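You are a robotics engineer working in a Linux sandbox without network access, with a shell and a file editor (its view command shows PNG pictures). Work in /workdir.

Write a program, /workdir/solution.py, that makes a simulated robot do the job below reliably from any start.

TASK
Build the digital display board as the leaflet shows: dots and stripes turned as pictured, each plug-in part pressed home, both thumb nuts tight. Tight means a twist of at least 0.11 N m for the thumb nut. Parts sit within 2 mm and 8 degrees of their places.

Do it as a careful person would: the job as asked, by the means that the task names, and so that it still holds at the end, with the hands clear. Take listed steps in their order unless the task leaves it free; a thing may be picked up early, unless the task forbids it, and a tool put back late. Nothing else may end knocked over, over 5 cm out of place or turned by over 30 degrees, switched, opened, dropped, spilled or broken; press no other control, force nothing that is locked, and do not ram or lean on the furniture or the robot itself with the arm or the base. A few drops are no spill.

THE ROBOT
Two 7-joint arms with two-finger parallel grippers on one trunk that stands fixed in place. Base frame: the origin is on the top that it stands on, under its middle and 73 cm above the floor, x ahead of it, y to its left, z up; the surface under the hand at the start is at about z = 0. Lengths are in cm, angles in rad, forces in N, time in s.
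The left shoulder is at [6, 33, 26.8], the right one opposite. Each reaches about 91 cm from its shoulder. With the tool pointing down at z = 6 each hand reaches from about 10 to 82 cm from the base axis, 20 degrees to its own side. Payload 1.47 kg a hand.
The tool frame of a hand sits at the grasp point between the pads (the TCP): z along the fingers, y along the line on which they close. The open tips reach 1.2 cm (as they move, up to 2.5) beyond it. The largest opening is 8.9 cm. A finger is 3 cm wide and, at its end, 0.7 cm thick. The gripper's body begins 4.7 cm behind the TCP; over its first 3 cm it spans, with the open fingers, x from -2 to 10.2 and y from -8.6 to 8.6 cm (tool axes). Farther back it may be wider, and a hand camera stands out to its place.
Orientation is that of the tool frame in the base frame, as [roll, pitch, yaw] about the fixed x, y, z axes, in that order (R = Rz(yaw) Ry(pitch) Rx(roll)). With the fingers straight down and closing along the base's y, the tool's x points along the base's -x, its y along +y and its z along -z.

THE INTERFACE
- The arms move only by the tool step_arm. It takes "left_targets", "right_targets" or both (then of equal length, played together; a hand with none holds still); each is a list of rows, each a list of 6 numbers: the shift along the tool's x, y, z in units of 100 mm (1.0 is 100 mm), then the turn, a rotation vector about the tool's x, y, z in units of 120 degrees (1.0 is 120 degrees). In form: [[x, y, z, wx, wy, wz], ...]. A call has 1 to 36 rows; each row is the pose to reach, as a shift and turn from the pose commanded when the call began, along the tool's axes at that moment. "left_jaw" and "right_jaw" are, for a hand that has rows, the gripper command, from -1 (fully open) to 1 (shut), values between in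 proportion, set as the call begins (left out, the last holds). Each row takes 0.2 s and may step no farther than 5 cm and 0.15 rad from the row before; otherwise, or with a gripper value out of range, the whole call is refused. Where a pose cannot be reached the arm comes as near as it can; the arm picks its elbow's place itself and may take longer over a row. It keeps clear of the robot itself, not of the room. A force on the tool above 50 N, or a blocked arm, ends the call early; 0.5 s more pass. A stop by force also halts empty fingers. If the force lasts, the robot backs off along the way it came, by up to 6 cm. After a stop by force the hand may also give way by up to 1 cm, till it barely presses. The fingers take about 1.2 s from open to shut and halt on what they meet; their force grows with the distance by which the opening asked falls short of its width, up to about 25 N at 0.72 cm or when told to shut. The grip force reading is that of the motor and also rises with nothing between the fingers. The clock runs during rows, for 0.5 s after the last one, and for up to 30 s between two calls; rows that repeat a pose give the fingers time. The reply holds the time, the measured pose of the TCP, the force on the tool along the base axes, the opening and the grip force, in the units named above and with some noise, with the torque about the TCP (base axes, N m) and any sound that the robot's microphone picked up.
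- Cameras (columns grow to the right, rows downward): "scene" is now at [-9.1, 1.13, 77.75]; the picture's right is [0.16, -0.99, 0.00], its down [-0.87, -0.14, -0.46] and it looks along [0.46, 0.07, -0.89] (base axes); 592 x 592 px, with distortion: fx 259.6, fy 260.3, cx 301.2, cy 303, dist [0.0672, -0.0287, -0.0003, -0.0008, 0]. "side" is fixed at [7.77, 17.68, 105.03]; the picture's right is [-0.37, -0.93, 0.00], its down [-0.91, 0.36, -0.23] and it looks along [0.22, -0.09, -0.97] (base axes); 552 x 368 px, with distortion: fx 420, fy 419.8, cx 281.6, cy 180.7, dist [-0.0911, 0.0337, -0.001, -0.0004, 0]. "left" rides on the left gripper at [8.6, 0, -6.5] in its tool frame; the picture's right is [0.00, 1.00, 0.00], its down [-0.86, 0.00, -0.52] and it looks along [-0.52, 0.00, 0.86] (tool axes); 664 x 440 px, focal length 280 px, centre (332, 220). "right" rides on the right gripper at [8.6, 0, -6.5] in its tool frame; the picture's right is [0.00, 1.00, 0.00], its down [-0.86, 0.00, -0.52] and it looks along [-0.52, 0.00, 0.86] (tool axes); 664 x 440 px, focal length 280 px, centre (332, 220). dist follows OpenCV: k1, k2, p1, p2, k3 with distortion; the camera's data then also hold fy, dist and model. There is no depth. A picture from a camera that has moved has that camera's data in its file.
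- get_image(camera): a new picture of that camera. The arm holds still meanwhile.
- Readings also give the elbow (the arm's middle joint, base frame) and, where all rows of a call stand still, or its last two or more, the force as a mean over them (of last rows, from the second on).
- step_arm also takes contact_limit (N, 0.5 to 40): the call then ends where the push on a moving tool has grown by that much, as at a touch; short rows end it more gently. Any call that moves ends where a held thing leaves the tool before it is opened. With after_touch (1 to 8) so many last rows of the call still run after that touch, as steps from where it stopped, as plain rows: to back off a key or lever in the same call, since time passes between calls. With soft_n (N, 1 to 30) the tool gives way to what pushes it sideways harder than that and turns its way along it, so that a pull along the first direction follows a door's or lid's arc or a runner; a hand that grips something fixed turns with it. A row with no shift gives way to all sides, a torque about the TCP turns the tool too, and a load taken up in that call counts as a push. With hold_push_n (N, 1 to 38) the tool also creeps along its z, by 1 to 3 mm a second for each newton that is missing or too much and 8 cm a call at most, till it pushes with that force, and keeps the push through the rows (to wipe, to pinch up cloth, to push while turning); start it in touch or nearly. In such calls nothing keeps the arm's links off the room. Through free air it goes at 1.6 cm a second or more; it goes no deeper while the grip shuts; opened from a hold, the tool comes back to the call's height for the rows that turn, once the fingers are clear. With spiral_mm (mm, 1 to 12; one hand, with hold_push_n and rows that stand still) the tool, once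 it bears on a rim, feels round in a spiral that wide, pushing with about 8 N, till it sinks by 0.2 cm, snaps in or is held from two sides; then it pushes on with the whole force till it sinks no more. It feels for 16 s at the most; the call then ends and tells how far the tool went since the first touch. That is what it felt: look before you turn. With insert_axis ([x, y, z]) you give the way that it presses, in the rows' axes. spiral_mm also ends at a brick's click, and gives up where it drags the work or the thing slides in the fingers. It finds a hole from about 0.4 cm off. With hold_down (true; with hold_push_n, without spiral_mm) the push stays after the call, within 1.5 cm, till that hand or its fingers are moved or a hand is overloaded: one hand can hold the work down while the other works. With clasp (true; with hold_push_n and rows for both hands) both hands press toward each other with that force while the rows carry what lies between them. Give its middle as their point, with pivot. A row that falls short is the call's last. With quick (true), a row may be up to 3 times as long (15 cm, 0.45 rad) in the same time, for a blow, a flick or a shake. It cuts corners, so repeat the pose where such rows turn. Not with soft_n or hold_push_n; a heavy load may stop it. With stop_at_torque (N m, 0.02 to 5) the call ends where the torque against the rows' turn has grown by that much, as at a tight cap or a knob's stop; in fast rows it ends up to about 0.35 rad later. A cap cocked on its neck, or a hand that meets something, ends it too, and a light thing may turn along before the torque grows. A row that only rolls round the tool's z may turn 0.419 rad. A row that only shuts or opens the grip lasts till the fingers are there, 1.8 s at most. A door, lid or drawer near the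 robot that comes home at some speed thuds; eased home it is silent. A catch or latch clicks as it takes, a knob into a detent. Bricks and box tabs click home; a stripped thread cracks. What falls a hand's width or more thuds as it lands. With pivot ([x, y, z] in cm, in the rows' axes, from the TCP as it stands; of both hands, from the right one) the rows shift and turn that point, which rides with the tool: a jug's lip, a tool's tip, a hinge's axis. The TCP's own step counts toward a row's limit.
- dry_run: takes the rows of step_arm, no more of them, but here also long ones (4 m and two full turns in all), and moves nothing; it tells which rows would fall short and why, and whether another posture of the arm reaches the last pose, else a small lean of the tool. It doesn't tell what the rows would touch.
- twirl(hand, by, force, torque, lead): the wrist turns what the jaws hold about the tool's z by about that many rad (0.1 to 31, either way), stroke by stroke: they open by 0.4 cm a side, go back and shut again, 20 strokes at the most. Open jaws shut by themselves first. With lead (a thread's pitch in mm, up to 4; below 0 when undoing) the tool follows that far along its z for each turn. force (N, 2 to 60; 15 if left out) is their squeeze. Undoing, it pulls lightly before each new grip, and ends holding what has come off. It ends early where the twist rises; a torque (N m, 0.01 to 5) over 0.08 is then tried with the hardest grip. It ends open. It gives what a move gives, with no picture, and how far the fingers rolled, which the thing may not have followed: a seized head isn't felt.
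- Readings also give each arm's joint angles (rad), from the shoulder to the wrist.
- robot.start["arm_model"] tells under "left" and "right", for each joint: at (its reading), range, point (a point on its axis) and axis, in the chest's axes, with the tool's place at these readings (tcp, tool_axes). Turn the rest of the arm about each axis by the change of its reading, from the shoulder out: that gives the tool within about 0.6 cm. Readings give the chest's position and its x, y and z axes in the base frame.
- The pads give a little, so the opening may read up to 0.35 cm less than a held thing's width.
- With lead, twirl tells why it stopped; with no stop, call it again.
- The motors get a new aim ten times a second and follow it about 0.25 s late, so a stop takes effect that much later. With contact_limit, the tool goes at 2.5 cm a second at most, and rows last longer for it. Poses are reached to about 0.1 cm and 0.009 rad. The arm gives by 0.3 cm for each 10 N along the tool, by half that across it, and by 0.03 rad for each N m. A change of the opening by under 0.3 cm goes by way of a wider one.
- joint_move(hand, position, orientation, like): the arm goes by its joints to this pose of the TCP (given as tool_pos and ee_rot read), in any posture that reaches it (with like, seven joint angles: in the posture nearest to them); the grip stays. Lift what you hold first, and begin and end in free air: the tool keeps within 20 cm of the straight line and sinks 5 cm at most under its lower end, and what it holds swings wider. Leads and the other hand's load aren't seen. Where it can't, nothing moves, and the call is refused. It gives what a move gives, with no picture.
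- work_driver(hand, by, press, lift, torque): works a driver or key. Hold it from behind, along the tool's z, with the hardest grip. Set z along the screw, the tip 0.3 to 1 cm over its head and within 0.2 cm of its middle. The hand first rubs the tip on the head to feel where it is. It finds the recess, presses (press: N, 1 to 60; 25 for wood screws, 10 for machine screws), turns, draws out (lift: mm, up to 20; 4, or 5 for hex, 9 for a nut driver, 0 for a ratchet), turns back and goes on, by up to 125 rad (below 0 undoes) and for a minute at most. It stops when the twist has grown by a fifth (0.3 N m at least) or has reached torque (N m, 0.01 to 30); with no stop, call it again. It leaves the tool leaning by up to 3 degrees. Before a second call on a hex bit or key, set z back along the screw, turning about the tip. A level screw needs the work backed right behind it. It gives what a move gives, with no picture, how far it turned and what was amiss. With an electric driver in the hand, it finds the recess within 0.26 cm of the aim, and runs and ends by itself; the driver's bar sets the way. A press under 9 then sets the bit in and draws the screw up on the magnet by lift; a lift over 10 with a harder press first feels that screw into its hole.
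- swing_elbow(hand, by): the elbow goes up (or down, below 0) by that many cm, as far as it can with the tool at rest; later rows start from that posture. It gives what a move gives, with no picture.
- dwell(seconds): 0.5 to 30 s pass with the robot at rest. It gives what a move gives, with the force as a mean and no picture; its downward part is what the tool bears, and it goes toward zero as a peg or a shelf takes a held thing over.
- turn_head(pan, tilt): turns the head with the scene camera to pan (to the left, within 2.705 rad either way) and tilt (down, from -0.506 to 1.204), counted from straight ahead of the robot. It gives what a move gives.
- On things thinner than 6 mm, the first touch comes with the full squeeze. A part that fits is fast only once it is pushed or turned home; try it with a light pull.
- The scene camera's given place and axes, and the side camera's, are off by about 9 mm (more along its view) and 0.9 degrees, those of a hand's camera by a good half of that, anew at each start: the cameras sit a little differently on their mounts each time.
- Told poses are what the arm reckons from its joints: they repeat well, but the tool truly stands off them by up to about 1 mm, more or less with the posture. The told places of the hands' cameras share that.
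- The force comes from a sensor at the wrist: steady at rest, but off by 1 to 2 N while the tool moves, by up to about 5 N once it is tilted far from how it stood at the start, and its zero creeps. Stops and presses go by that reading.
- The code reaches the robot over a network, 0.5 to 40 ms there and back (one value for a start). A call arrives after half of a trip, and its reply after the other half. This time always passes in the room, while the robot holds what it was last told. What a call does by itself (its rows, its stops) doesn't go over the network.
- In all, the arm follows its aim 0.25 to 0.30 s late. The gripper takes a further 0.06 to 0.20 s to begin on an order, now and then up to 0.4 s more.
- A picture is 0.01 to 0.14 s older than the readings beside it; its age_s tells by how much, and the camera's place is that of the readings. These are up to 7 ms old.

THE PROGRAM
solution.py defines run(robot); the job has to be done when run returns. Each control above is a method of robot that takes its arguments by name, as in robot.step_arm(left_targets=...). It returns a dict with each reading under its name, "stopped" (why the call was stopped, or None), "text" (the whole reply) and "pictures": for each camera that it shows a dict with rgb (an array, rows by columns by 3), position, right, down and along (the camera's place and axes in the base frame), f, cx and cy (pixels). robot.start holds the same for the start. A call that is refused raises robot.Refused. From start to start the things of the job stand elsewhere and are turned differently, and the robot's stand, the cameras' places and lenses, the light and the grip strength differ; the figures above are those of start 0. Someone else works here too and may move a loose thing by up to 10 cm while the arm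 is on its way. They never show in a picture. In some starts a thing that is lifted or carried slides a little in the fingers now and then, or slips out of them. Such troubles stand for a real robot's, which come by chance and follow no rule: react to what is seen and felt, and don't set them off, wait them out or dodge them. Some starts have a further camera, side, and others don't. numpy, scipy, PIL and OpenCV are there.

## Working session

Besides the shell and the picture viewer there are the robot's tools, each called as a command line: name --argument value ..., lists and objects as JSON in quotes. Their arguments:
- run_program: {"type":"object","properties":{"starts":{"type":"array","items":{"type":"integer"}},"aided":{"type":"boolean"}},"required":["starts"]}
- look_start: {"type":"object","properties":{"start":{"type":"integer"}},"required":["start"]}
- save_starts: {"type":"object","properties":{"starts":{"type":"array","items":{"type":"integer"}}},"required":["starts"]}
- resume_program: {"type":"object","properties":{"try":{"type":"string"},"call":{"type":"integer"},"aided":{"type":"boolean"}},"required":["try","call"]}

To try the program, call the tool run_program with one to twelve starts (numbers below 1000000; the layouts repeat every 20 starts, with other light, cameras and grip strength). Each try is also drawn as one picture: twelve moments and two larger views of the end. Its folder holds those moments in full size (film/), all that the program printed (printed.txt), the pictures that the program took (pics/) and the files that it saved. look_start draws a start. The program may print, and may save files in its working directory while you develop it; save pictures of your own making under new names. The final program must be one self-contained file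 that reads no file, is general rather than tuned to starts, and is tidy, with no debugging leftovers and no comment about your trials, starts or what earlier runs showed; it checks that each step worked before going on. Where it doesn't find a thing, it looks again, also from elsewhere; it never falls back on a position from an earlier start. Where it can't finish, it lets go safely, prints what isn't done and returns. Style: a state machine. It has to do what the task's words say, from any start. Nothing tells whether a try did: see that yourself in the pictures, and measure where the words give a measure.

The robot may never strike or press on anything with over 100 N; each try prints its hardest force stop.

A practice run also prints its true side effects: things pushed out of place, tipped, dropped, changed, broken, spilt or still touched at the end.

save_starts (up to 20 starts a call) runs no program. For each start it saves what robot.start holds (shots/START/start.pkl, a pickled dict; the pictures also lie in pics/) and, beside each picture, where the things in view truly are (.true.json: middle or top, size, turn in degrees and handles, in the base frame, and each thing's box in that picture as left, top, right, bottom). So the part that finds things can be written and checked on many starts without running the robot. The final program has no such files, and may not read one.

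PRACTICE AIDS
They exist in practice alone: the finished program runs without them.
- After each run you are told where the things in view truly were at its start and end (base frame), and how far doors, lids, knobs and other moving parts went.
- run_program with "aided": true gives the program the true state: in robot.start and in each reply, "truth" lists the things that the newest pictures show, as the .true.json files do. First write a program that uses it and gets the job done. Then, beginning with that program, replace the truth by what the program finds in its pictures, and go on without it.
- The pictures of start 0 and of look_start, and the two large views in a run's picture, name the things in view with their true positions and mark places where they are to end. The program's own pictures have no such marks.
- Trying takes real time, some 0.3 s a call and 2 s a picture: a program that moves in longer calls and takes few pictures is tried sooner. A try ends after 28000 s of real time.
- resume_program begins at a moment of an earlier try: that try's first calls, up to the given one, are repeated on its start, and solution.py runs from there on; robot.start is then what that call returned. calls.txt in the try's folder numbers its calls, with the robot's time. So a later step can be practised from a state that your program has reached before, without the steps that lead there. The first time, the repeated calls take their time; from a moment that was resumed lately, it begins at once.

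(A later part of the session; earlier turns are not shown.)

run_program --starts '[96,98,140,81,87,88,91,92,83,93,89,97]' --aided true

```text
start 96: the program ran to its end; ended at 1937 s after 996 calls; force stops 0; side effects: none; picture: runs/032_start96/film.png
truly, at the start (base frame, cm): coin cell middle [19.8, -38.6, 2.0], turned -90.0 degrees; white spacer middle [9.0, -11.2, 0.9], turned -59.0 degrees; white spacer middle [40.1, -46.9, 0.9], turned 89.0 degrees; red window pane middle [28.8, -33.2, 2.1], turned -90.0 degrees; digit module middle [29.6, 5.7, 0.7], turned -66.0 degrees; digit module middle [33.9, -5.8, 0.7], turned -107.0 degrees; digit module middle [27.7, 33.1, 0.7], turned -55.0 degrees; digit module middle [12.3, 12.8, 0.7], turned 160.0 degrees; colon module middle [35.5, 30.1, 0.7], turned -80.0 degrees; long chip middle [36.9, 16.4, 0.5], turned 64.0 degrees; short chip middle [6.2, -5.9, 0.5], turned -21.0 degrees; blue capacitor middle [15.0, 23.8, 0.7], turned -98.0 degrees; brown capacitor middle [10.8, -19.4, 0.5], turned 164.0 degrees; orange relay middle [33.9, -13.3, 1.0], turned 176.0 degrees; buzzer module middle [15.1, -20.4, 0.8], turned -54.0 degrees; white fuse middle [19.7, -33.7, 2.0], turned -90.0 degrees
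truly, at the end (base frame, cm): coin cell middle [18.7, -11.2, 2.6], turned 90.0 degrees; white spacer middle [26.3, -15.6, 2.4], turned 99.0 degrees; white spacer middle [26.3, 0.2, 2.4], turned -104.0 degrees; red window pane middle [26.3, -7.6, 3.4], turned 90.0 degrees; digit module middle [26.3, -5.5, 2.4], turned -90.0 degrees; digit module middle [26.3, -12.8, 2.4], turned -90.0 degrees; digit module middle [26.3, -2.6, 2.4], turned -90.0 degrees; long chip middle [21.8, -2.5, 2.2], turned -90.0 degrees; short chip middle [21.8, -7.3, 2.1], turned -90.0 degrees; blue capacitor middle [21.8, -11.1, 3.0], turned -89.0 degrees; brown capacitor middle [21.8, -14.5, 2.7], turned -90.0 degrees; orange relay middle [18.7, -0.9, 2.7], turned 90.0 degrees; buzzer module middle [18.7, -4.3, 2.5], turned -90.0 degrees; white fuse middle [18.7, -7.7, 2.4], turned 90.0 degrees; red button cap middle [18.7, -13.8, 2.5], turned -66.0 degrees; yellow button cap middle [18.7, -16.0, 2.5], turned -40.0 degrees
right nut: the right arm finds no free way to [  4.1 -43.5   7.5]
right nut: the right arm finds no free way to [  3.6 -43.3   7.7]
right nut: the right arm finds no free way to [  3.2 -43.4   7.5]
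right nut: the right arm did not get through: it fell short
right nut: the right arm did not get through: it fell short
right nut: the right arm finds no free way to [  3.  -42.8   7.7]
right nut: there is no way to take hold of the part
right nut: there is no way to take hold of the part
right nut: the right arm did not get through: it fell short
right nut: there is no way to take hold of the part
right nut: there is no way to take hold of the part
right nut: there is no way to take hold of the part
right nut: there is no way to take hold of the part
right nut: there is no way to take hold of the part
right nut: there is no way to take hold of the part
The board is built.
t 1937.0 pics 209 cpu 158 MB 399

start 98: the program ran to its end; ended at 1580 s after 770 calls; force stops 0; side effects: none; picture: runs/032_start98/film.png
truly, at the start (base frame, cm): coin cell middle [29.8, -38.6, 2.0], turned -90.0 degrees; white spacer middle [30.2, -42.2, 1.9], turned -138.0 degrees; white spacer middle [48.0, -10.7, 0.9], turned -59.0 degrees; red window pane middle [38.8, -33.2, 2.1], turned -90.0 degrees; digit module middle [31.0, 31.6, 0.7], turned 124.0 degrees; digit module middle [21.3, 6.2, 0.7], turned -114.0 degrees; digit module middle [41.9, 3.0, 0.7], turned -12.0 degrees; digit module middle [25.5, 24.0, 0.7], turned 81.0 degrees; colon module middle [24.0, 19.4, 0.7], turned -26.0 degrees; long chip middle [34.3, 12.7, 1.5], turned 24.0 degrees; short chip middle [10.2, -0.9, 0.5], turned -177.0 degrees; blue capacitor middle [24.6, -6.1, 0.6], turned 44.0 degrees; brown capacitor middle [34.8, -22.3, 0.5], turned 179.0 degrees; orange relay middle [45.8, 16.9, 1.0], turned 114.0 degrees; buzzer module middle [47.5, 22.0, 0.8], turned -162.0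 degrees; white fuse middle [29.7, -33.7, 2.0], turned -90.0 degrees
truly, at the end (base frame, cm): coin cell middle [28.7, -11.2, 2.6], turned -90.0 degrees; white spacer middle [36.3, -15.7, 2.4], turned -141.0 degrees; white spacer middle [36.3, 0.1, 2.4], turned 48.0 degrees; red window pane middle [36.3, -7.8, 3.4], turned -90.0 degrees; digit module middle [36.3, -10.0, 2.4], turned -90.0 degrees; digit module middle [36.3, -2.7, 2.4], turned -91.0 degrees; digit module middle [36.3, -5.6, 2.4], turned -90.0 degrees; digit module middle [36.3, -12.8, 2.4], turned -90.0 degrees; colon module middle [36.3, -7.7, 2.4], turned -90.0 degrees; long chip middle [31.8, -2.6, 2.2], turned -90.0 degrees; short chip middle [31.8, -7.4, 2.3], turned -90.0 degrees; blue capacitor middle [31.8, -11.2, 3.0], turned -90.0 degrees; brown capacitor middle [31.8, -14.5, 2.7], turned -89.0 degrees; orange relay middle [28.7, -1.0, 2.7], turned -90.0 degrees; buzzer module middle [28.7, -4.4, 2.4], turned 90.0 degrees; white fuse middle [28.7, -7.8, 2.4], turned -90.0 degrees
digit 4: the left arm finds no free way to [ 36.3 -13.5   8.1]
buzzer: the pins point the wrong way for this grip
The board is built.
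t 1580.0 pics 177 cpu 120 MB 399

start 140: the program ran to its end; ended at 1545 s after 730 calls; force stops 0; side effects: none; picture: runs/032_start140/film.png
truly, at the start (base frame, cm): coin cell middle [29.8, -28.6, 2.0], turned -90.0 degrees; white spacer middle [18.3, 11.7, 0.9], turned -7.0 degrees; white spacer middle [11.2, -3.2, 0.9], turned -91.0 degrees; red window pane middle [38.8, -23.3, 2.1], turned -90.0 degrees; digit module middle [40.1, 38.7, 0.7], turned 132.0 degrees; digit module middle [30.6, 32.3, 1.8], turned 131.0 degrees; digit module middle [31.3, 44.1, 0.7], turned 129.0 degrees; digit module middle [22.3, 16.5, 0.7], turned 103.0 degrees; colon module middle [46.2, 40.4, 0.7], turned 153.0 degrees; long chip middle [19.3, 21.4, 0.5], turned -153.0 degrees; short chip middle [44.6, 12.4, 0.5], turned 86.0 degrees; blue capacitor middle [25.1, 36.6, 0.7], turned -178.0 degrees; brown capacitor middle [23.9, 9.3, 0.5], turned 118.0 degrees; orange relay middle [31.7, 37.8, 1.0], turned 57.0 degrees; buzzer module middle [45.2, 5.3, 0.8], turned -37.0 degrees; white fuse middle [29.7, -23.7, 2.0], turned -90.0 degrees
truly, at the end (base frame, cm): coin cell middle [28.7, -1.2, 2.6], turned -90.0 degrees; white spacer middle [36.3, -5.7, 2.4], turned -37.0 degrees; red window pane middle [36.3, 2.1, 3.4], turned -89.0 degrees; digit module middle [36.3, -2.9, 2.4], turned -90.0 degrees; digit module middle [36.3, 0.0, 2.4], turned -90.0 degrees; digit module middle [36.3, 4.4, 2.4], turned -90.0 degrees; digit module middle [36.3, 7.3, 2.4], turned -89.0 degrees; colon module middle [36.3, 2.2, 2.4], turned 90.0 degrees; long chip middle [31.8, 7.4, 2.2], turned -90.0 degrees; short chip middle [31.8, 2.6, 2.1], turned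 -90.0 degrees; blue capacitor middle [31.8, -1.2, 3.0], turned -89.0 degrees; brown capacitor middle [31.8, -4.6, 2.7], turned -91.0 degrees; orange relay middle [28.7, 9.0, 2.7], turned 90.0 degrees; buzzer module middle [28.7, 5.6, 2.5], turned 90.0 degrees; white fuse middle [28.7, 2.0, 2.4], turned -90.0 degrees; red button cap middle [28.7, -3.9, 2.5], turned 65.0 degrees
buzzer: the pins point the wrong way for this grip
The board is built.
t 1545.3 pics 166 cpu 96 MB 399

start 81: the program ran to its end; ended at 1748 s after 834 calls; force stops 0; side effects: none; picture: runs/032_start81/film.png
truly, at the start (base frame, cm): coin cell middle [24.8, -33.6, 2.0], turned -90.0 degrees; white spacer middle [26.0, -38.9, 0.9], turned -79.0 degrees; white spacer middle [29.4, -42.0, 0.9], turned 77.0 degrees; red window pane middle [33.8, -28.3, 2.1], turned -90.0 degrees; digit module middle [34.1, 33.9, 0.7], turned 66.0 degrees; digit module middle [40.3, 33.0, 0.7], turned -16.0 degrees; digit module middle [40.5, -4.2, 0.7], turned -143.0 degrees; digit module middle [20.7, 24.7, 0.8], turned 116.0 degrees; colon module middle [23.4, 10.5, 0.7], turned -121.0 degrees; long chip middle [35.5, 11.7, 0.8], turned -37.0 degrees; short chip middle [17.5, -8.7, 0.5], turned 46.0 degrees; blue capacitor middle [17.3, 10.0, 0.6], turned 128.0 degrees; brown capacitor middle [14.5, 20.2, 0.5], turned -10.0 degrees; orange relay middle [43.6, 21.7, 1.0], turned 55.0 degrees; buzzer module middle [18.5, 16.6, 0.8], turned 12.0 degrees; white fuse middle [24.7, -28.7, 2.0], turned -90.0 degrees
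truly, at the end (base frame, cm): coin cell middle [23.7, -6.2, 2.6], turned -90.0 degrees; white spacer middle [31.2, 5.1, 2.4], turned 53.0 degrees; white spacer middle [31.3, -10.7, 2.4], turned -112.0 degrees; red window pane middle [31.2, -2.8, 3.4], turned -90.0 degrees; digit module middle [31.3, -5.0, 2.4], turned -90.0 degrees; digit module middle [31.3, -0.6, 2.4], turned -90.0 degrees; digit module middle [31.3, 2.3, 2.5], turned -90.0 degrees; digit module middle [31.3, -7.8, 2.4], turned -90.0 degrees; colon module middle [31.3, -2.8, 2.4], turned 90.0 degrees; long chip middle [26.8, 2.4, 2.2], turned -90.0 degrees; short chip middle [26.8, -2.4, 2.2], turned -90.0 degrees; blue capacitor middle [26.8, -6.2, 3.0], turned -90.0 degrees; brown capacitor middle [26.8, -9.6, 2.7], turned -90.0 degrees; orange relay middle [23.7, 4.0, 2.7], turned -90.0 degrees; buzzer module middle [23.7, 0.6, 2.4], turned -88.0 degrees; white fuse middle [23.7, -2.9, 2.4], turned 90.0 degrees
digit 4: the left arm finds no free way to [20.4 25.3  7.3]
left spacer: the part slipped out of the fingers
The board is built.
t 1748.1 pics 175 cpu 119 MB 396

start 87: the program ran to its end; ended at 500 s after 330 calls; force stops 0; side effects: none; picture: runs/032_start87/film.png
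truly, at the start (base frame, cm): coin cell middle [23.7, -41.9, 2.0], turned -89.0 degrees; white spacer middle [35.2, -13.9, 0.9], turned 10.0 degrees; red window pane middle [32.6, -36.4, 2.1], turned -89.0 degrees; digit module middle [33.8, 13.5, 0.7], turned 98.0 degrees; digit module middle [17.0, 5.5, 0.7], turned -70.0 degrees; digit module middle [34.4, 21.5, 0.7], turned -37.0 degrees; digit module middle [16.0, 11.2, 0.7], turned -173.0 degrees; colon module middle [28.9, 7.1, 0.7], turned 94.0 degrees; long chip middle [7.5, 15.1, 0.5], turned 107.0 degrees; short chip middle [13.6, 26.1, 0.5], turned -12.0 degrees; blue capacitor middle [32.9, 6.7, 0.7], turned -76.0 degrees; brown capacitor middle [34.9, -20.4, 0.5], turned 106.0 degrees; orange relay middle [19.6, 25.4, 2.0], turned -158.0 degrees; buzzer module middle [21.3, -19.7, 0.8], turned 22.0 degrees; white fuse middle [23.6, -37.0, 2.0], turned -89.0 degrees; red button cap middle [32.4, -2.7, 0.5], turned 14.0 degrees
truly, at the end (base frame, cm): coin cell middle [23.7, -41.9, 2.0], turned -89.0 degrees; red window pane middle [32.6, -36.4, 2.1], turned -89.0 degrees; digit module middle [26.3, -10.0, 2.4], turned -90.0 degrees; digit module middle [26.3, -5.5, 2.4], turned -90.0 degrees; digit module middle [26.3, -12.9, 2.4], turned -90.0 degrees; digit module middle [26.3, -2.6, 2.4], turned -90.0 degrees; colon module middle [26.3, -7.8, 2.4], turned 90.0 degrees; long chip middle [21.8, -2.6, 2.1], turned -90.0 degrees; short chip middle [13.6, 26.1, 0.5], turned -12.0 degrees; blue capacitor middle [32.9, 6.7, 0.7], turned -76.0 degrees; brown capacitor middle [34.9, -20.4, 0.5], turned 106.0 degrees; orange relay middle [19.6, 25.4, 2.0], turned -158.0 degrees; buzzer module middle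 [21.3, -19.7, 0.8], turned 22.0 degrees; white fuse middle [23.6, -37.0, 2.0], turned -89.0 degrees; red button cap middle [32.4, -2.7, 0.5], turned 14.0 degrees; yellow button cap middle [19.5, -23.3, 0.5], turned -121.0 degrees
short chip: the left arm did not get through: it fell short
short chip: the left arm finds no free way to [14.7 25.8  7.5]
short chip: there is no way to take hold of the part
short chip: there is no way to take hold of the part
short chip: there is no way to take hold of the part
short chip: there is no way to take hold of the part
short chip: there is no way to take hold of the part
short chip: there is no way to take hold of the part
short chip: there is no way to take hold of the part
short chip: there is no way to take hold of the part
short chip: there is no way to take hold of the part
short chip: there is no way to take hold of the part
short chip: there is no way to take hold of the part
short chip: there is no way to take hold of the part
short chip: there is no way to take hold of the part
short chip: there is no way to take hold of the part
Not done: short chip, brown capacitor, blue capacitor, buzzer, relay, fuse, cell, red cap, yellow cap, left spacer, right spacer, pane, left nut, right nut
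t 499.6 pics 82 cpu 76 MB 399

start 88: the program ran to its end; ended at 1776 s after 886 calls; force stops 0; side effects: none; picture: runs/032_start88/film.png
truly, at the start (base frame, cm): coin cell middle [29.0, -32.7, 2.0], turned -91.0 degrees; white spacer middle [23.0, -12.7, 0.9], turned 95.0 degrees; white spacer middle [19.4, -27.0, 0.9], turned 170.0 degrees; red window pane middle [38.1, -27.5, 2.1], turned -91.0 degrees; digit module middle [29.8, 35.7, 0.7], turned 21.0 degrees; digit module middle [45.8, 34.4, 0.7], turned -178.0 degrees; digit module middle [33.5, 11.7, 0.9], turned 112.0 degrees; digit module middle [43.4, 13.0, 0.7], turned -16.0 degrees; colon module middle [22.3, 0.2, 0.7], turned -79.0 degrees; long chip middle [24.8, 13.6, 0.5], turned -87.0 degrees; short chip middle [44.4, 18.6, 0.5], turned 90.0 degrees; blue capacitor middle [38.7, 34.4, 0.7], turned -121.0 degrees; brown capacitor middle [23.6, 9.8, 0.5], turned 10.0 degrees; orange relay middle [22.1, 30.0, 1.0], turned -9.0 degrees; buzzer module middle [42.0, -6.6, 0.8], turned 110.0 degrees; white fuse middle [29.0, -27.8, 2.0], turned -91.0 degrees
truly, at the end (base frame, cm): coin cell middle [28.7, -6.2, 2.5], turned -90.0 degrees; white spacer middle [36.3, 5.2, 2.4], turned -83.0 degrees; white spacer middle [36.4, -10.6, 2.4], turned 174.0 degrees; red window pane middle [36.3, -2.7, 3.4], turned -90.0 degrees; digit module middle [36.3, -0.6, 2.5], turned -90.0 degrees; digit module middle [36.3, -5.0, 2.4], turned -90.0 degrees; digit module middle [36.3, -7.9, 2.4], turned -90.0 degrees; digit module middle [36.3, 2.3, 2.4], turned -90.0 degrees; colon module middle [36.3, -2.8, 2.4], turned 90.0 degrees; long chip middle [31.8, 2.4, 2.2],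 turned -90.0 degrees; short chip middle [31.8, -2.4, 2.2], turned -90.0 degrees; blue capacitor middle [31.8, -6.2, 3.0], turned -86.0 degrees; brown capacitor middle [31.8, -9.6, 2.7], turned -89.0 degrees; orange relay middle [28.7, 4.0, 2.7], turned 90.0 degrees; buzzer module middle [28.7, 0.6, 2.4], turned 91.0 degrees; white fuse middle [28.7, -2.9, 2.4], turned 90.0 degrees
buzzer: the part slipped out of the fingers
cell: the part slipped out of the fingers
right nut: the part slipped out of the fingers
right nut: no nut is in sight
The board is built.
t 1775.6 pics 203 cpu 116 MB 402

start 91: the program ran to its end; ended at 1611 s after 790 calls; force stops 0; side effects: none; picture: runs/032_start91/film.png
truly, at the start (base frame, cm): coin cell middle [29.8, -28.6, 2.0], turned -90.0 degrees; white spacer middle [38.6, -36.2, 0.9], turned -125.0 degrees; white spacer middle [48.1, -19.4, 0.9], turned -173.0 degrees; red window pane middle [38.8, -23.2, 2.1], turned -90.0 degrees; digit module middle [21.6, 31.5, 0.7], turned -99.0 degrees; digit module middle [25.1, 37.7, 0.7], turned 6.0 degrees; digit module middle [23.1, 0.3, 0.7], turned 47.0 degrees; digit module middle [43.2, 16.2, 0.7], turned -13.0 degrees; colon module middle [24.0, 10.1, 0.7], turned -125.0 degrees; long chip middle [14.7, 20.8, 0.5], turned 81.0 degrees; short chip middle [43.4, 24.6, 0.5], turned 99.0 degrees; blue capacitor middle [37.3, 33.9, 2.5], turned 83.0 degrees; brown capacitor middle [30.5, 27.7, 1.9], turned 165.0 degrees; orange relay middle [43.4, 31.7, 1.0], turned 110.0 degrees; buzzer module middle [42.8, 41.4, 0.8], turned 109.0 degrees; white fuse middle [29.7, -23.7, 2.0], turned -90.0 degrees
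truly, at the end (base frame, cm): coin cell middle [28.7, -1.2, 2.6], turned -90.0 degrees; white spacer middle [36.3, -5.6, 2.4], turned -121.0 degrees; white spacer middle [36.3, 10.2, 2.4], turned 110.0 degrees; red window pane middle [36.3, 2.2, 3.4], turned -90.0 degrees; digit module middle [36.3, -2.9, 2.5], turned -91.0 degrees; digit module middle [36.3, 0.0, 2.4], turned -91.0 degrees; digit module middle [36.3, 7.3, 2.4], turned -90.0 degrees; digit module middle [36.3, 4.4, 2.4], turned -90.0 degrees; colon module middle [36.3, 2.2, 2.4], turned 90.0 degrees; long chip middle [31.8, 7.4, 2.2], turned -90.0 degrees; short chip middle [31.8, 2.7, 2.1], turned -90.0 degrees; blue capacitor middle [31.8, -1.2, 3.1], turned -91.0 degrees; brown capacitor middle [31.8, -4.6, 2.7], turned -86.0 degrees; orange relay middle [28.7, 9.1, 2.7], turned -90.0 degrees; buzzer module middle [28.7, 5.7, 2.4], turned 90.0 degrees; white fuse middle [28.7, 2.1, 2.4], turned 90.0 degrees
long chip: the left arm finds no free way to [15.3 20.7  7.4]
buzzer: the pins point the wrong way for this grip
The board is built.
t 1611.0 pics 176 cpu 111 MB 406

start 92: the program ran to its end; ended at 1924 s after 998 calls; force stops 0; side effects: none; picture: runs/032_start92/film.png
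truly, at the start (base frame, cm): coin cell middle [17.8, -36.1, 2.0], turned -94.0 degrees; white spacer middle [32.5, -41.9, 0.9], turned 9.0 degrees; white spacer middle [14.4, -16.2, 0.9], turned -32.0 degrees; red window pane middle [27.1, -31.3, 2.1], turned -94.0 degrees; digit module middle [15.1, 13.5, 0.7], turned 79.0 degrees; digit module middle [34.2, 13.3, 0.7], turned -18.0 degrees; digit module middle [22.0, 26.2, 1.8], turned -148.0 degrees; digit module middle [17.6, 32.0, 1.2], turned -118.0 degrees; colon module middle [22.4, 14.0, 1.5], turned -178.0 degrees; long chip middle [22.4, 41.4, 0.5], turned 177.0 degrees; short chip middle [32.8, 5.3, 0.5], turned 67.0 degrees; blue capacitor middle [26.8, 28.9, 1.6], turned -26.0 degrees; brown capacitor middle [25.9, 34.0, 0.5], turned 70.0 degrees; orange relay middle [11.3, 20.8, 1.0], turned 69.0 degrees; buzzer module middle [13.2, -10.6, 0.8], turned -51.0 degrees; white fuse middle [18.0, -31.2, 2.0], turned -94.0 degrees
truly, at the end (base frame, cm): white spacer middle [26.4, -10.7, 2.4], turned -35.0 degrees; red window pane middle [26.3, -2.8, 3.4], turned -90.0 degrees; digit module middle [26.3, -5.0, 2.4], turned -90.0 degrees; digit module middle [26.3, 2.3, 2.4], turned -90.0 degrees; digit module middle [26.3, -0.6, 2.4], turned -90.0 degrees; colon module middle [26.3, -2.8, 2.4], turned -90.0 degrees; long chip middle [21.8, 2.4, 2.2], turned -90.0 degrees; short chip middle [21.8, -2.4, 2.1], turned -90.0 degrees; blue capacitor middle [21.8, -6.3, 3.0], turned -89.0 degrees; brown capacitor middle [21.8, -9.6, 2.7], turned -90.0 degrees; orange relay middle [18.7, 4.0, 2.7], turned 90.0 degrees; buzzer module middle [18.7, 0.6, 2.4], turned -90.0 degrees; white fuse middle [18.7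, -2.9, 2.4], turned -90.0 degrees; yellow button cap middle [18.7, -11.1, 2.5], turned 20.0 degrees; thumb nut middle [26.3, -10.6, 3.9], turned -43.0 degrees; thumb nut middle [26.3, 5.2, 3.9], turned -41.0 degrees
digit 3: the left arm finds no free way to [26.5 -4.9  8.2]
blue capacitor: the left arm finds no free way to [27.3 39.7  7.9]
right spacer: the right arm finds no free way to [ 26.3 -10.9   8. ]
right spacer: the right arm finds no free way to [ 33.8 -33.3   7.7]
right spacer: the right arm finds no free way to [ 33.8 -33.7   7.7]
right spacer: the right arm finds no free way to [ 26.5 -18.8   7.7]
The board is built.
t 1923.7 pics 188 cpu 133 MB 402

start 83: the program ran to its end; ended at 1718 s after 855 calls; force stops 1, the hardest at 94 N; side effects: none; picture: runs/032_start83/film.png
truly, at the start (base frame, cm): coin cell middle [19.5, -40.9, 2.0], turned -93.0 degrees; white spacer middle [41.9, -26.2, 0.9], turned 58.0 degrees; white spacer middle [40.0, -31.4, 0.9], turned -131.0 degrees; red window pane middle [28.8, -36.0, 2.1], turned -93.0 degrees; digit module middle [28.1, 21.8, 1.8], turned -40.0 degrees; digit module middle [43.0, -0.4, 0.7], turned -9.0 degrees; digit module middle [21.4, 4.2, 0.7], turned 91.0 degrees; digit module middle [22.2, -4.5, 0.7], turned -155.0 degrees; colon module middle [43.3, 6.1, 0.7], turned -29.0 degrees; long chip middle [36.5, 36.1, 0.5], turned 41.0 degrees; short chip middle [13.2, 16.9, 0.5], turned -46.0 degrees; blue capacitor middle [24.1, 11.1, 0.6], turned 75.0 degrees; brown capacitor middle [42.9, 12.3, 0.5], turned 97.0 degrees; orange relay middle [22.9, 26.4, 1.0], turned 29.0 degrees; buzzer module middle [46.2, -18.1, 0.8], turned 142.0 degrees; white fuse middle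 [19.7, -36.0, 2.0], turned -93.0 degrees
truly, at the end (base frame, cm): coin cell middle [28.7, -11.2, 2.6], turned 90.0 degrees; white spacer middle [36.4, -15.7, 2.4], turned 13.0 degrees; white spacer middle [36.4, 0.2, 2.4], turned 61.0 degrees; red window pane middle [36.4, -7.7, 3.4], turned -90.0 degrees; digit module middle [36.3, -12.9, 2.4], turned -90.0 degrees; digit module middle [36.3, -2.7, 2.4], turned -90.0 degrees; digit module middle [36.3, -10.0, 2.4], turned -90.0 degrees; digit module middle [36.3, -5.6, 2.4], turned -90.0 degrees; colon module middle [36.3, -7.8, 2.5], turned -90.0 degrees; long chip middle [31.8, -2.6, 2.1], turned -90.0 degrees; short chip middle [31.8, -7.4, 2.1], turned -90.0 degrees; blue capacitor middle [31.8, -11.1, 3.0], turned -91.0 degrees; brown capacitor middle [31.8, -14.6, 2.7], turned -89.0 degrees; orange relay middle [28.7, -1.0, 2.7], turned 90.0 degrees; buzzer module middle [28.7, -4.4, 2.5], turned -90.0 degrees; white fuse middle [28.7, -7.8, 2.4], turned 90.0 degrees
blue capacitor: the pins point the wrong way for this grip
buzzer: the pins point the wrong way for this grip
red cap: the left arm did not get through: it fell short
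The board is built.
t 1717.8 pics 183 cpu 93 MB 400

start 93: the program ran to its end; ended at 1755 s after 876 calls; force stops 0; side effects: none; picture: runs/032_start93/film.png
truly, at the start (base frame, cm): coin cell middle [29.7, -42.3, 2.0], turned -96.0 degrees; white spacer middle [25.0, -43.5, 0.9], turned 173.0 degrees; white spacer middle [24.0, -37.0, 0.9], turned 86.0 degrees; red window pane middle [39.2, -38.0, 2.1], turned -96.0 degrees; digit module middle [43.2, -0.1, 0.7], turned 116.0 degrees; digit module middle [22.0, -11.0, 0.7], turned 119.0 degrees; digit module middle [23.5, 22.7, 0.7], turned 108.0 degrees; digit module middle [25.4, 11.4, 0.7], turned 12.0 degrees; colon module middle [43.0, 9.6, 0.7], turned -8.0 degrees; long chip middle [40.6, 24.5, 0.5], turned -175.0 degrees; short chip middle [29.0, 20.7, 1.5], turned 159.0 degrees; blue capacitor middle [45.1, 21.0, 0.7], turned -162.0 degrees; brown capacitor middle [22.4, 4.4, 0.5], turned -87.0 degrees; orange relay middle [36.9, 0.1, 1.0], turned 79.0 degrees; buzzer module middle [46.3, -5.1, 0.8], turned -11.0 degrees; white fuse middle [30.2, -37.5, 2.0], turned -96.0 degrees
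truly, at the end (base frame, cm): coin cell middle [28.7, -16.2, 2.6], turned 90.0 degrees; white spacer middle [36.2, -4.8, 2.4], turned 137.0 degrees; white spacer middle [36.3, -20.6, 2.4], turned -136.0 degrees; red window pane middle [36.3, -12.8, 3.4], turned -90.0 degrees; digit module middle [36.3, -10.6, 2.4], turned -90.0 degrees; digit module middle [36.3, -7.7, 2.4], turned -90.0 degrees; digit module middle [36.3, -17.8, 2.4], turned -90.0 degrees; digit module middle [36.3, -15.0, 2.4], turned -90.0 degrees; colon module middle [36.3, -12.7, 2.4], turned -90.0 degrees; long chip middle [31.8, -7.6, 2.2], turned -90.0 degrees; short chip middle [31.8, -12.4, 2.2], turned -90.0 degrees; blue capacitor middle [31.8, -16.2, 3.0], turned -90.0 degrees; brown capacitor middle [31.8, -19.6, 2.7], turned -90.0 degrees; orange relay middle [28.7, -5.9, 2.7], turned 90.0 degrees; buzzer module middle [28.7, -9.4, 2.4], turned -90.0 degrees; white fuse middle [28.7, -12.8, 2.4], turned 90.0 degrees
buzzer: the pins point the wrong way for this grip
buzzer: the fingers shut to 0.0 cm instead of 1.6
buzzer: the pins point the wrong way for this grip
right nut: the right arm finds no free way to [  7.9 -43.6   7.7]
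right nut: the right arm finds no free way to [  8.7 -43.4   7.7]
right nut: the right arm finds no free way to [  8.4 -43.6   7.7]
right nut: the right arm finds no free way to [  7.3 -43.5   7.5]
The board is built.
t 1755.2 pics 184 cpu 138 MB 399

start 89: the program ran to its end; ended at 1713 s after 829 calls; force stops 0; side effects: none; picture: runs/032_start89/film.png
truly, at the start (base frame, cm): coin cell middle [20.9, -34.0, 2.0], turned -93.0 degrees; white spacer middle [37.4, 10.8, 0.9], turned -37.0 degrees; white spacer middle [16.4, -5.4, 0.9], turned 61.0 degrees; red window pane middle [30.2, -29.1, 2.1], turned -93.0 degrees; digit module middle [17.8, 22.2, 0.7], turned 6.0 degrees; digit module middle [20.1, 28.0, 0.7], turned -102.0 degrees; digit module middle [40.8, 24.1, 0.7], turned 13.0 degrees; digit module middle [27.4, 29.4, 1.8], turned -24.0 degrees; colon module middle [39.2, 17.6, 0.7], turned -52.0 degrees; long chip middle [17.1, 8.9, 0.5], turned 5.0 degrees; short chip middle [19.1, -1.9, 0.5], turned -22.0 degrees; blue capacitor middle [34.6, 39.7, 0.7], turned -151.0 degrees; brown capacitor middle [38.4, -2.8, 0.5], turned -90.0 degrees; orange relay middle [24.6, 36.5, 1.0], turned -69.0 degrees; buzzer module middle [28.3, 13.5, 1.8], turned -70.0 degrees; white fuse middle [21.1, -29.1, 2.0], turned -93.0 degrees
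truly, at the end (base frame, cm): coin cell middle [23.7, -6.3, 2.6], turned 90.0 degrees; white spacer middle [31.3, -10.7, 2.4], turned -35.0 degrees; white spacer middle [31.3, 5.1, 2.4], turned -8.0 degrees; red window pane middle [31.3, -2.8, 3.4], turned -90.0 degrees; digit module middle [31.3, -7.9, 2.4], turned -90.0 degrees; digit module middle [31.3, -5.0, 2.4], turned -90.0 degrees; digit module middle [31.3, 2.3, 2.4], turned -90.0 degrees; digit module middle [31.3, -0.6, 2.4], turned -90.0 degrees; colon module middle [31.3, -2.8, 2.4], turned -90.0 degrees; long chip middle [26.8, 2.4, 2.2], turned -90.0 degrees; short chip middle [26.8, -2.4, 2.3], turned -90.0 degrees; blue capacitor middle [26.8, -6.2, 3.0], turned -91.0 degrees; brown capacitor middle [26.8, -9.6, 2.7], turned -91.0 degrees; orange relay middle [23.7, 4.0, 2.7], turned 90.0 degrees; buzzer module middle [23.7, 0.6, 2.5], turned 90.0 degrees; white fuse middle [23.7, -2.9, 2.4], turned 90.0 degrees
brown capacitor: the left arm finds no free way to [14.5 15.1  7.6]
buzzer: the pins point the wrong way for this grip
solution.py:1252: UserWarning: Gimbal lock detected. Setting third angle to zero since it is not possible to uniquely determine all angles.
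  if not any(self._swing(q) for q in postures[:4]):
The board is built.
t 1712.6 pics 179 cpu 110 MB 400

start 97: the program ran to its end; ended at 930 s after 467 calls; force stops 0; side effects: none; picture: runs/032_start97/film.png
truly, at the start (base frame, cm): coin cell middle [21.3, -30.8, 2.0], turned -106.0 degrees; white spacer middle [47.2, -2.9, 0.9], turned -91.0 degrees; white spacer middle [23.9, -17.4, 1.9], turned 96.0 degrees; red window pane middle [31.4, -28.2, 2.1], turned -106.0 degrees; digit module middle [43.6, 39.9, 0.7], turned -13.0 degrees; digit module middle [30.5, 38.9, 0.7], turned 23.0 degrees; digit module middle [32.4, 14.8, 0.9], turned -174.0 degrees; digit module middle [43.5, 25.0, 0.7], turned -91.0 degrees; colon module middle [20.4, 9.4, 0.7], turned 97.0 degrees; long chip middle [42.5, 32.1, 1.1], turned 32.0 degrees; short chip middle [45.8, 6.4, 0.5], turned 27.0 degrees; blue capacitor middle [35.3, 38.6, 0.7], turned -9.0 degrees; brown capacitor middle [34.7, 27.5, 2.2], turned -177.0 degrees; orange relay middle [23.3, 24.7, 1.0], turned -55.0 degrees; buzzer module middle [22.1, 33.3, 0.8], turned 58.0 degrees; white fuse middle [22.6, -26.1, 2.0], turned -106.0 degrees
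truly, at the end (base frame, cm): coin cell middle [21.3, -30.8, 2.0], turned -106.0 degrees; white spacer middle [47.2, -2.9, 0.9], turned -91.0 degrees; white spacer middle [23.9, -17.4, 1.9], turned 96.0 degrees; red window pane middle [31.4, -28.2, 2.1], turned -106.0 degrees; digit module middle [36.3, 7.3, 2.5], turned -90.0 degrees; digit module middle [36.3, 0.1, 2.4], turned -90.0 degrees; digit module middle [36.3, 4.5, 2.4], turned -90.0 degrees; digit module middle [36.3, -2.9, 2.4], turned -90.0 degrees; colon module middle [36.3, 2.3, 2.4], turned -90.0 degrees; long chip middle [31.8, 7.5, 2.1], turned -90.0 degrees; short chip middle [31.8, 2.7, 2.1], turned -90.0 degrees; blue capacitor middle [35.3, 38.6, 0.7], turned -9.0 degrees; brown capacitor middle [36.1, 23.3, 1.5], turned -12.0 degrees; orange relay middle [23.3, 24.7, 1.0], turned -55.0 degrees; buzzer module middle [25.6, 38.2, 0.6], turned 59.0 degrees; white fuse middle [22.6, -26.1, 2.0], turned -106.0 degrees
brown capacitor: the part had to be pried loose, and needs a new grip
brown capacitor: the fingers shut to 0.0 cm instead of 1.0
brown capacitor: there is no way to take hold of the part
Not done: brown capacitor, blue capacitor, buzzer, relay, fuse, cell, red cap, yellow cap, left spacer, right spacer, pane, left nut, right nut
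t 929.9 pics 131 cpu 190 MB 404
```

```bash
cd /workdir; grep -n "REFUSED" runs/032_*/log.txt | cut -c1-330 | head -40; echo; grep -n -B14 -A6 "94\.[0-9]* N\|above 50\|force on the tool above\|fell short" runs/032_start83/log.txt | cut -c1-260 | head -80
```

```text
runs/032_start140/log.txt:254:   REFUSED joint_move it found no way there; nothing moved [1.581, -0.429, -0.625, 2.705, 1.969, -0.435, -0.332] [1.33, -0.35, -0.43, 2.67, 1.29, -0.3, 0.58] [43.1, 6.5, 23.4]
runs/032_start140/log.txt:256:   REFUSED joint_move it found no way there; nothing moved [1.288, -0.639, -0.403, 2.573, 1.286, -0.272, 0.595] [1.06, -0.41, -0.22, 2.58, 0.65, 0.32, 1.46] [36.3, -2.6, 27.2]
runs/032_start81/log.txt:247:   REFUSED joint_move it found no way there; nothing moved [0.195, -0.607, 0.506, 2.705, -1.881, -0.312, 0.29] [0.59, -0.57, 0.1, 2.63, -1.53, 0.42, 1.14] [42.7, 6.9, 32.7]
runs/032_start81/log.txt:248:   REFUSED joint_move it found no way there; nothing moved [0.195, -0.607, 0.506, 2.705, -1.881, -0.312, 0.29] [0.18, -0.6, 0.34, 2.65, -1.25, 0.3, 0.57] [45.6, 12.0, 31.8]
runs/032_start81/log.txt:251:   REFUSED joint_move it found no way there; nothing moved [-0.091, -0.637, 0.295, 2.793, -1.606, -0.298, -0.014] [-0.02, -0.62, 0.21, 2.71, -1.06, 0.3, 0.36] [48.7, 26.2, 30.2]
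runs/032_start81/log.txt:252:   REFUSED joint_move it found no way there; nothing moved [-0.091, -0.637, 0.295, 2.793, -1.606, -0.298, -0.014] [0.24, -0.4, 0.12, 2.76, -1.34, 0.3, 0.94] [44.8, 19.2, 18.6]
runs/032_start81/log.txt:253:   REFUSED joint_move it found no way there; nothing moved [-0.091, -0.637, 0.295, 2.793, -1.606, -0.298, -0.014] [0.16, -0.61, 0.16, 2.72, -1.41, 0.3, 0.7] [47.2, 20.3, 29.4]
runs/032_start81/log.txt:254:   REFUSED joint_move it found no way there; nothing moved [-0.091, -0.637, 0.295, 2.793, -1.606, -0.298, -0.014] [-0.01, -0.62, 0.2, 2.71, -1.07, 0.3, 0.46] [48.7, 26.0, 30.3]
runs/032_start81/log.txt:419:   REFUSED joint_move it found no way there; nothing moved [-0.201, -0.415, 0.822, 2.642, -1.976, -0.51, 2.229] [-0.56, -0.53, 1.06, 2.7, -2.66, -0.9, 2.12] [18.2, 22.4, 11.0]
runs/032_start81/log.txt:422:   REFUSED joint_move it found no way there; nothing moved [-0.202, -0.569, 0.82, 2.595, -1.963, -0.513, 2.211] [-0.56, -0.53, 1.06, 2.7, -2.66, -0.9, 2.12] [18.2, 22.4, 11.0]
runs/032_start81/log.txt:429:   REFUSED joint_move it found no way there; nothing moved [-0.412, -0.576, 0.813, 2.676, -1.946, -0.4, 2.142] [-0.56, -0.53, 1.06, 2.7, -2.66, -0.9, 2.12] [18.2, 22.4, 11.0]
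runs/032_start81/log.txt:488:   REFUSED joint_move it found no way there; nothing moved [0.564, 0.656, -0.74, 1.998, 0.12, 1.815, 2.761] [0.38, 0.01, -0.33, 2.15, 0.76, 1.54, 0.44] [40.5, 14.6, 24.1]
runs/032_start81/log.txt:584:   REFUSED joint_move it found no way there; nothing moved [0.548, 0.67, -0.717, 1.962, 0.119, 1.833, 2.763] [0.36, 0.01, -0.33, 2.14, 0.75, 1.56, 0.44] [40.6, 15.2, 24.4]
runs/032_start81/log.txt:843:   REFUSED joint_move it found no way there; nothing moved [0.778, -0.717, -0.171, 2.979, 0.103, 1.211, -2.628] [0.95, -0.22, 0.12, 2.63, -0.28, 1.04, 2.56] [23.8, -11.3, 10.9]
runs/032_start81/log.txt:920:   REFUSED joint_move it found no way there; nothing moved [0.78, -0.117, -0.281, 2.519, 1.326, -0.288, -0.763] [0.92, -0.02, -0.17, 2.44, 0.67, 0.3, -0.42] [42.9, 1.1, 16.2]
runs/032_start81/log.txt:922:   REFUSED joint_move it found no way there; nothing moved [0.698, -0.407, -0.225, 2.431, 1.288, -0.241, -0.696] [0.92, -0.17, -0.17, 2.39, 0.67, 0.3, -0.42] [44.8, 2.9, 26.3]
runs/032_start83/log.txt:310:   REFUSED joint_move it found no way there; nothing moved [1.724, -0.168, -0.501, 2.457, 1.319, -0.314, 0.239] [1.32, 0.02, -0.21, 2.32, 0.66, 0.38, 0.63] [28.6, -15.4, 19.1]
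runs/032_start83/log.txt:312:   REFUSED joint_move it found no way there; nothing moved [1.623, -0.457, -0.408, 2.361, 1.314, -0.291, 0.253] [1.32, -0.13, -0.21, 2.27, 0.66, 0.38, 0.63] [29.5, -17.1, 29.7]
runs/032_start83/log.txt:777:   REFUSED joint_move it found no way there; nothing moved [0.639, -0.208, -0.475, 2.409, 2.161, 0.298, -0.202] [0.71, -0.28, -0.55, 2.65, 2.59, -0.39, 0.63] [36.4, 34.0, 10.9]
runs/032_start87/log.txt:273:   REFUSED joint_move it found no way there; nothing moved [0.257, -0.609, 0.754, 2.674, -1.983, -0.33, -2.018] [0.22, -0.61, 0.51, 2.63, -1.3, 0.3, -2.06] [41.4, 4.7, 31.4]
runs/032_start87/log.txt:274:   REFUSED joint_move it found no way there; nothing moved [0.257, -0.609, 0.754, 2.674, -1.983, -0.33, -2.018] [0.22, -1.27, 1.19, 2.74, -2.61, -0.92, -2.0] [15.3, 16.8, 14.9]
runs/032_start87/log.txt:278:   REFUSED joint_move it found no way there; nothing moved [0.311, -0.663, 0.564, 2.377, -1.85, -0.576, -2.056] [0.25, -0.64, 0.38, 2.43, -1.22, 0.3, -2.07] [44.1, 4.1, 45.8]
runs/032_start87/log.txt:279:   REFUSED joint_move it found no way there; nothing moved [0.311, -0.663, 0.564, 2.377, -1.85, -0.576, -2.056] [0.57, -0.46, 0.38, 2.4, -1.18, -0.3, -2.09] [22.6, -15.9, 43.5]
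runs/032_start87/log.txt:281:   REFUSED joint_move it found no way there; nothing moved [0.49, -0.663, 0.435, 2.351, -1.337, -0.316, -2.08] [0.71, -0.66, 0.29, 2.32, -0.84, 0.3, -2.1] [30.2, -8.1, 54.0]
runs/032_start87/log.txt:282:   REFUSED joint_move it found no way there; nothing moved [0.49, -0.663, 0.435, 2.351, -1.337, -0.316, -2.08] [0.38, -0.64, 0.29, 2.41, -0.89, 0.3, -2.09] [42.8, 2.6, 47.5]
runs/032_start87/log.txt:283:   REFUSED joint_move it found no way there; nothing moved [0.49, -0.663, 0.435, 2.351, -1.337, -0.316, -2.08] [0.72, -0.46, 0.26, 2.39, -0.84, 0.3, -2.1] [33.8, -9.7, 40.8]
runs/032_start88/log.txt:614:   REFUSED joint_move it found no way there; nothing moved [0.63, 0.045, 0.112, 2.621, -0.747, -0.297, -1.323] [1.01, -0.14, 0.04, 2.62, -0.41, 0.56, -1.79] [27.7, 0.7, 11.0]
runs/032_start89/log.txt:206:   REFUSED joint_move it found no way there; nothing moved [1.447, -0.169, -0.431, 2.457, 1.347, -0.304, 2.033] [1.21, 0.02, -0.19, 2.31, 0.66, 0.38, 2.33] [33.0, -13.3, 19.2]
runs/032_start89/log.txt:208:   REFUSED joint_move it found no way there; nothing moved [1.361, -0.457, -0.356, 2.36, 1.349, -0.283, 2.053] [1.21, -0.13, -0.19, 2.26, 0.66, 0.38, 2.33] [34.0, -15.0, 29.9]
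runs/032_start89/log.txt:209:   REFUSED joint_move it found no way there; nothing moved [1.361, -0.457, -0.356, 2.36, 1.349, -0.283, 2.053] [0.96, -0.5, -0.24, 2.42, 0.9, 0.3, 2.06] [43.5, 0.1, 41.1]
runs/032_start89/log.txt:210:   REFUSED joint_move it found no way there; nothing moved [1.361, -0.457, -0.356, 2.36, 1.349, -0.283, 2.053] [1.14, -0.23, -0.12, 2.29, 0.87, 0.3, 2.26] [35.1, -13.8, 35.2]
runs/032_start89/log.txt:347:   REFUSED joint_move it found no way there; nothing moved [0.445, -0.113, 0.316, 2.501, -1.36, 0.305, -0.99] [0.4, -0.29, 0.31, 2.68, -1.97, -0.3, -0.39] [25.5, 0.3, 15.7]
runs/032_start89/log.txt:349:   REFUSED joint_move it found no way there; nothing moved [0.391, -0.419, 0.365, 2.405, -1.354, 0.295, -0.986] [0.4, -0.44, 0.31, 2.63, -1.97, -0.3, -0.39] [27.8, -1.5, 22.6]
runs/032_start89/log.txt:354:   REFUSED joint_move it found no way there; nothing moved [0.279, -0.531, 0.14, 2.702, -1.288, 0.304, -0.386] [0.34, -0.5, 0.2, 2.78, -1.94, -0.3, -0.09] [29.4, 4.8, 19.2]
runs/032_start89/log.txt:417:   REFUSED joint_move it found no way there; nothing moved [0.586, -0.068, -0.002, 2.374, -0.038, 0.293, -1.395] [0.38, 0.0, 0.02, 2.58, -0.62, -0.47, -0.87] [50.2, 3.3, 23.1]
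runs/032_start91/log.txt:275:   REFUSED joint_move it found no way there; nothing moved [1.801, -0.55, -0.724, 2.74, 1.925, -0.529, 1.337] [1.48, -0.45, -0.48, 2.73, 1.21, -0.3, 1.23] [39.2, 3.0, 24.5]
runs/032_start91/log.txt:278:   REFUSED joint_move it found no way there; nothing moved [1.463, -0.745, -0.476, 2.642, 1.143, -0.298, 1.302] [1.14, -0.48, -0.23, 2.65, 0.53, 0.3, 1.09] [32.7, -3.3, 27.3]
runs/032_start91/log.txt:378:   REFUSED joint_move it found no way there; nothing moved [-0.115, -0.703, 0.981, 2.608, -1.969, -0.318, 0.62] [-0.01, -0.65, 0.65, 2.57, -1.36, 0.3, 0.18] [44.6, 6.6, 34.3]
runs/032_start91/log.txt:486:   REFUSED joint_move it found no way there; nothing moved [0.229, 0.044, 0.12, 2.529, -0.763, -0.461, 1.375] [0.44, -0.04, 0.05, 2.26, -0.37, 0.3, 0.08] [56.1, 6.3, 26.5]
runs/032_start91/log.txt:487:   REFUSED joint_move it found no way there; nothing moved [0.229, 0.044, 0.12, 2.529, -0.763, -0.461, 1.375] [0.21, -0.17, 0.08, 2.53, -0.51, 0.3, 0.94] [52.0, 19.6, 19.0]

780-   #590 1002 jo l0 dq=0.01 p=[41.4,18.34,26.63] F=[0.5,0.0,0.0] w=1.29  
781-   #591 1003 jo l0 dq=0.01 p=[36.0,28.07,23.82] F=[0.2,-0.6,0.2] w=1.29  
782-   #592 1004 jo l0 dq=0.00 p=[43.7,18.65,26.78] F=[0.4,-0.1,-0.1] w=1.29  
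783-   #593 1006 jo l0 dq=0.01 p=[50.93,22.06,27.62] F=[0.0,-0.5,-0.2] w=1.29  
784-   #594 1008 jo l0 dq=0.05 p=[50.74,23.96,22.3] F=[0.2,-0.4,-0.2] w=1.29  
785-   #595 1010 jo l0 dq=0.02 p=[36.44,34.01,11.02] F=[0.0,-0.5,-0.3] w=1.29  
786-   #596 1011 st l3  p=[36.35,34.09,7.76] F=[0.2,-0.3,-0.2] w=1.29  
787-   #597 1013 st l9 lim=6 p=[36.34,34.0,4.11] F=[-0.2,-0.3,-0.1] w=1.29  
788-   #598 1016 st l23 lim=2 p=[39.07,41.76,6.32] F=[9.6,36.9,8.6] w=1.29 row 11: the force on the tool passed its limit at 94 N (the readings are from after the stop) stops so far: 1, the hardest at 94 N
789-   #599 1017 st l2 jaw=0.51 p=[38.28,38.82,5.37] F=[0.2,-0.1,-0.3] w=2.18  stops so far: 1, the hardest at 94 N
790-   #600 1019 st l5  p=[38.35,38.8,7.81] F=[0.2,-0.1,-0.1] w=2.18  stops so far: 1, the hardest at 94 N
791-[122] call 600 CHOOSE red cap 
792-[123] call 600 INSPECT red cap 
793-   #601 1020 st l1  p=[37.58,36.0,10.06] F=[0.0,-0.2,-0.1] w=2.18  stops so far: 1, the hardest at 94 N
794:!! red cap: the left arm did not get through: it fell short
795-[124] call 601 RECOVER red cap 
796-   #602 1022 dw l0 sec=1.5 p=[37.58,36.0,10.04] F=[0.0,-0.3,-0.2] w=2.18  stops so far: 1, the hardest at 94 N
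797-   #603 1023 st l1  p=[37.55,36.04,10.96] F=[0.2,-0.2,-0.1] w=2.18  stops so far: 1, the hardest at 94 N
798-[125] call 603 CHOOSE red cap 
799-[126] call 603 INSPECT red cap 
800-   #604 1025 jo l0 dq=0.04 p=[41.52,43.49,13.71] F=[0.4,-0.5,0.2] w=2.18  stops so far: 1, the hardest at 94 N
```

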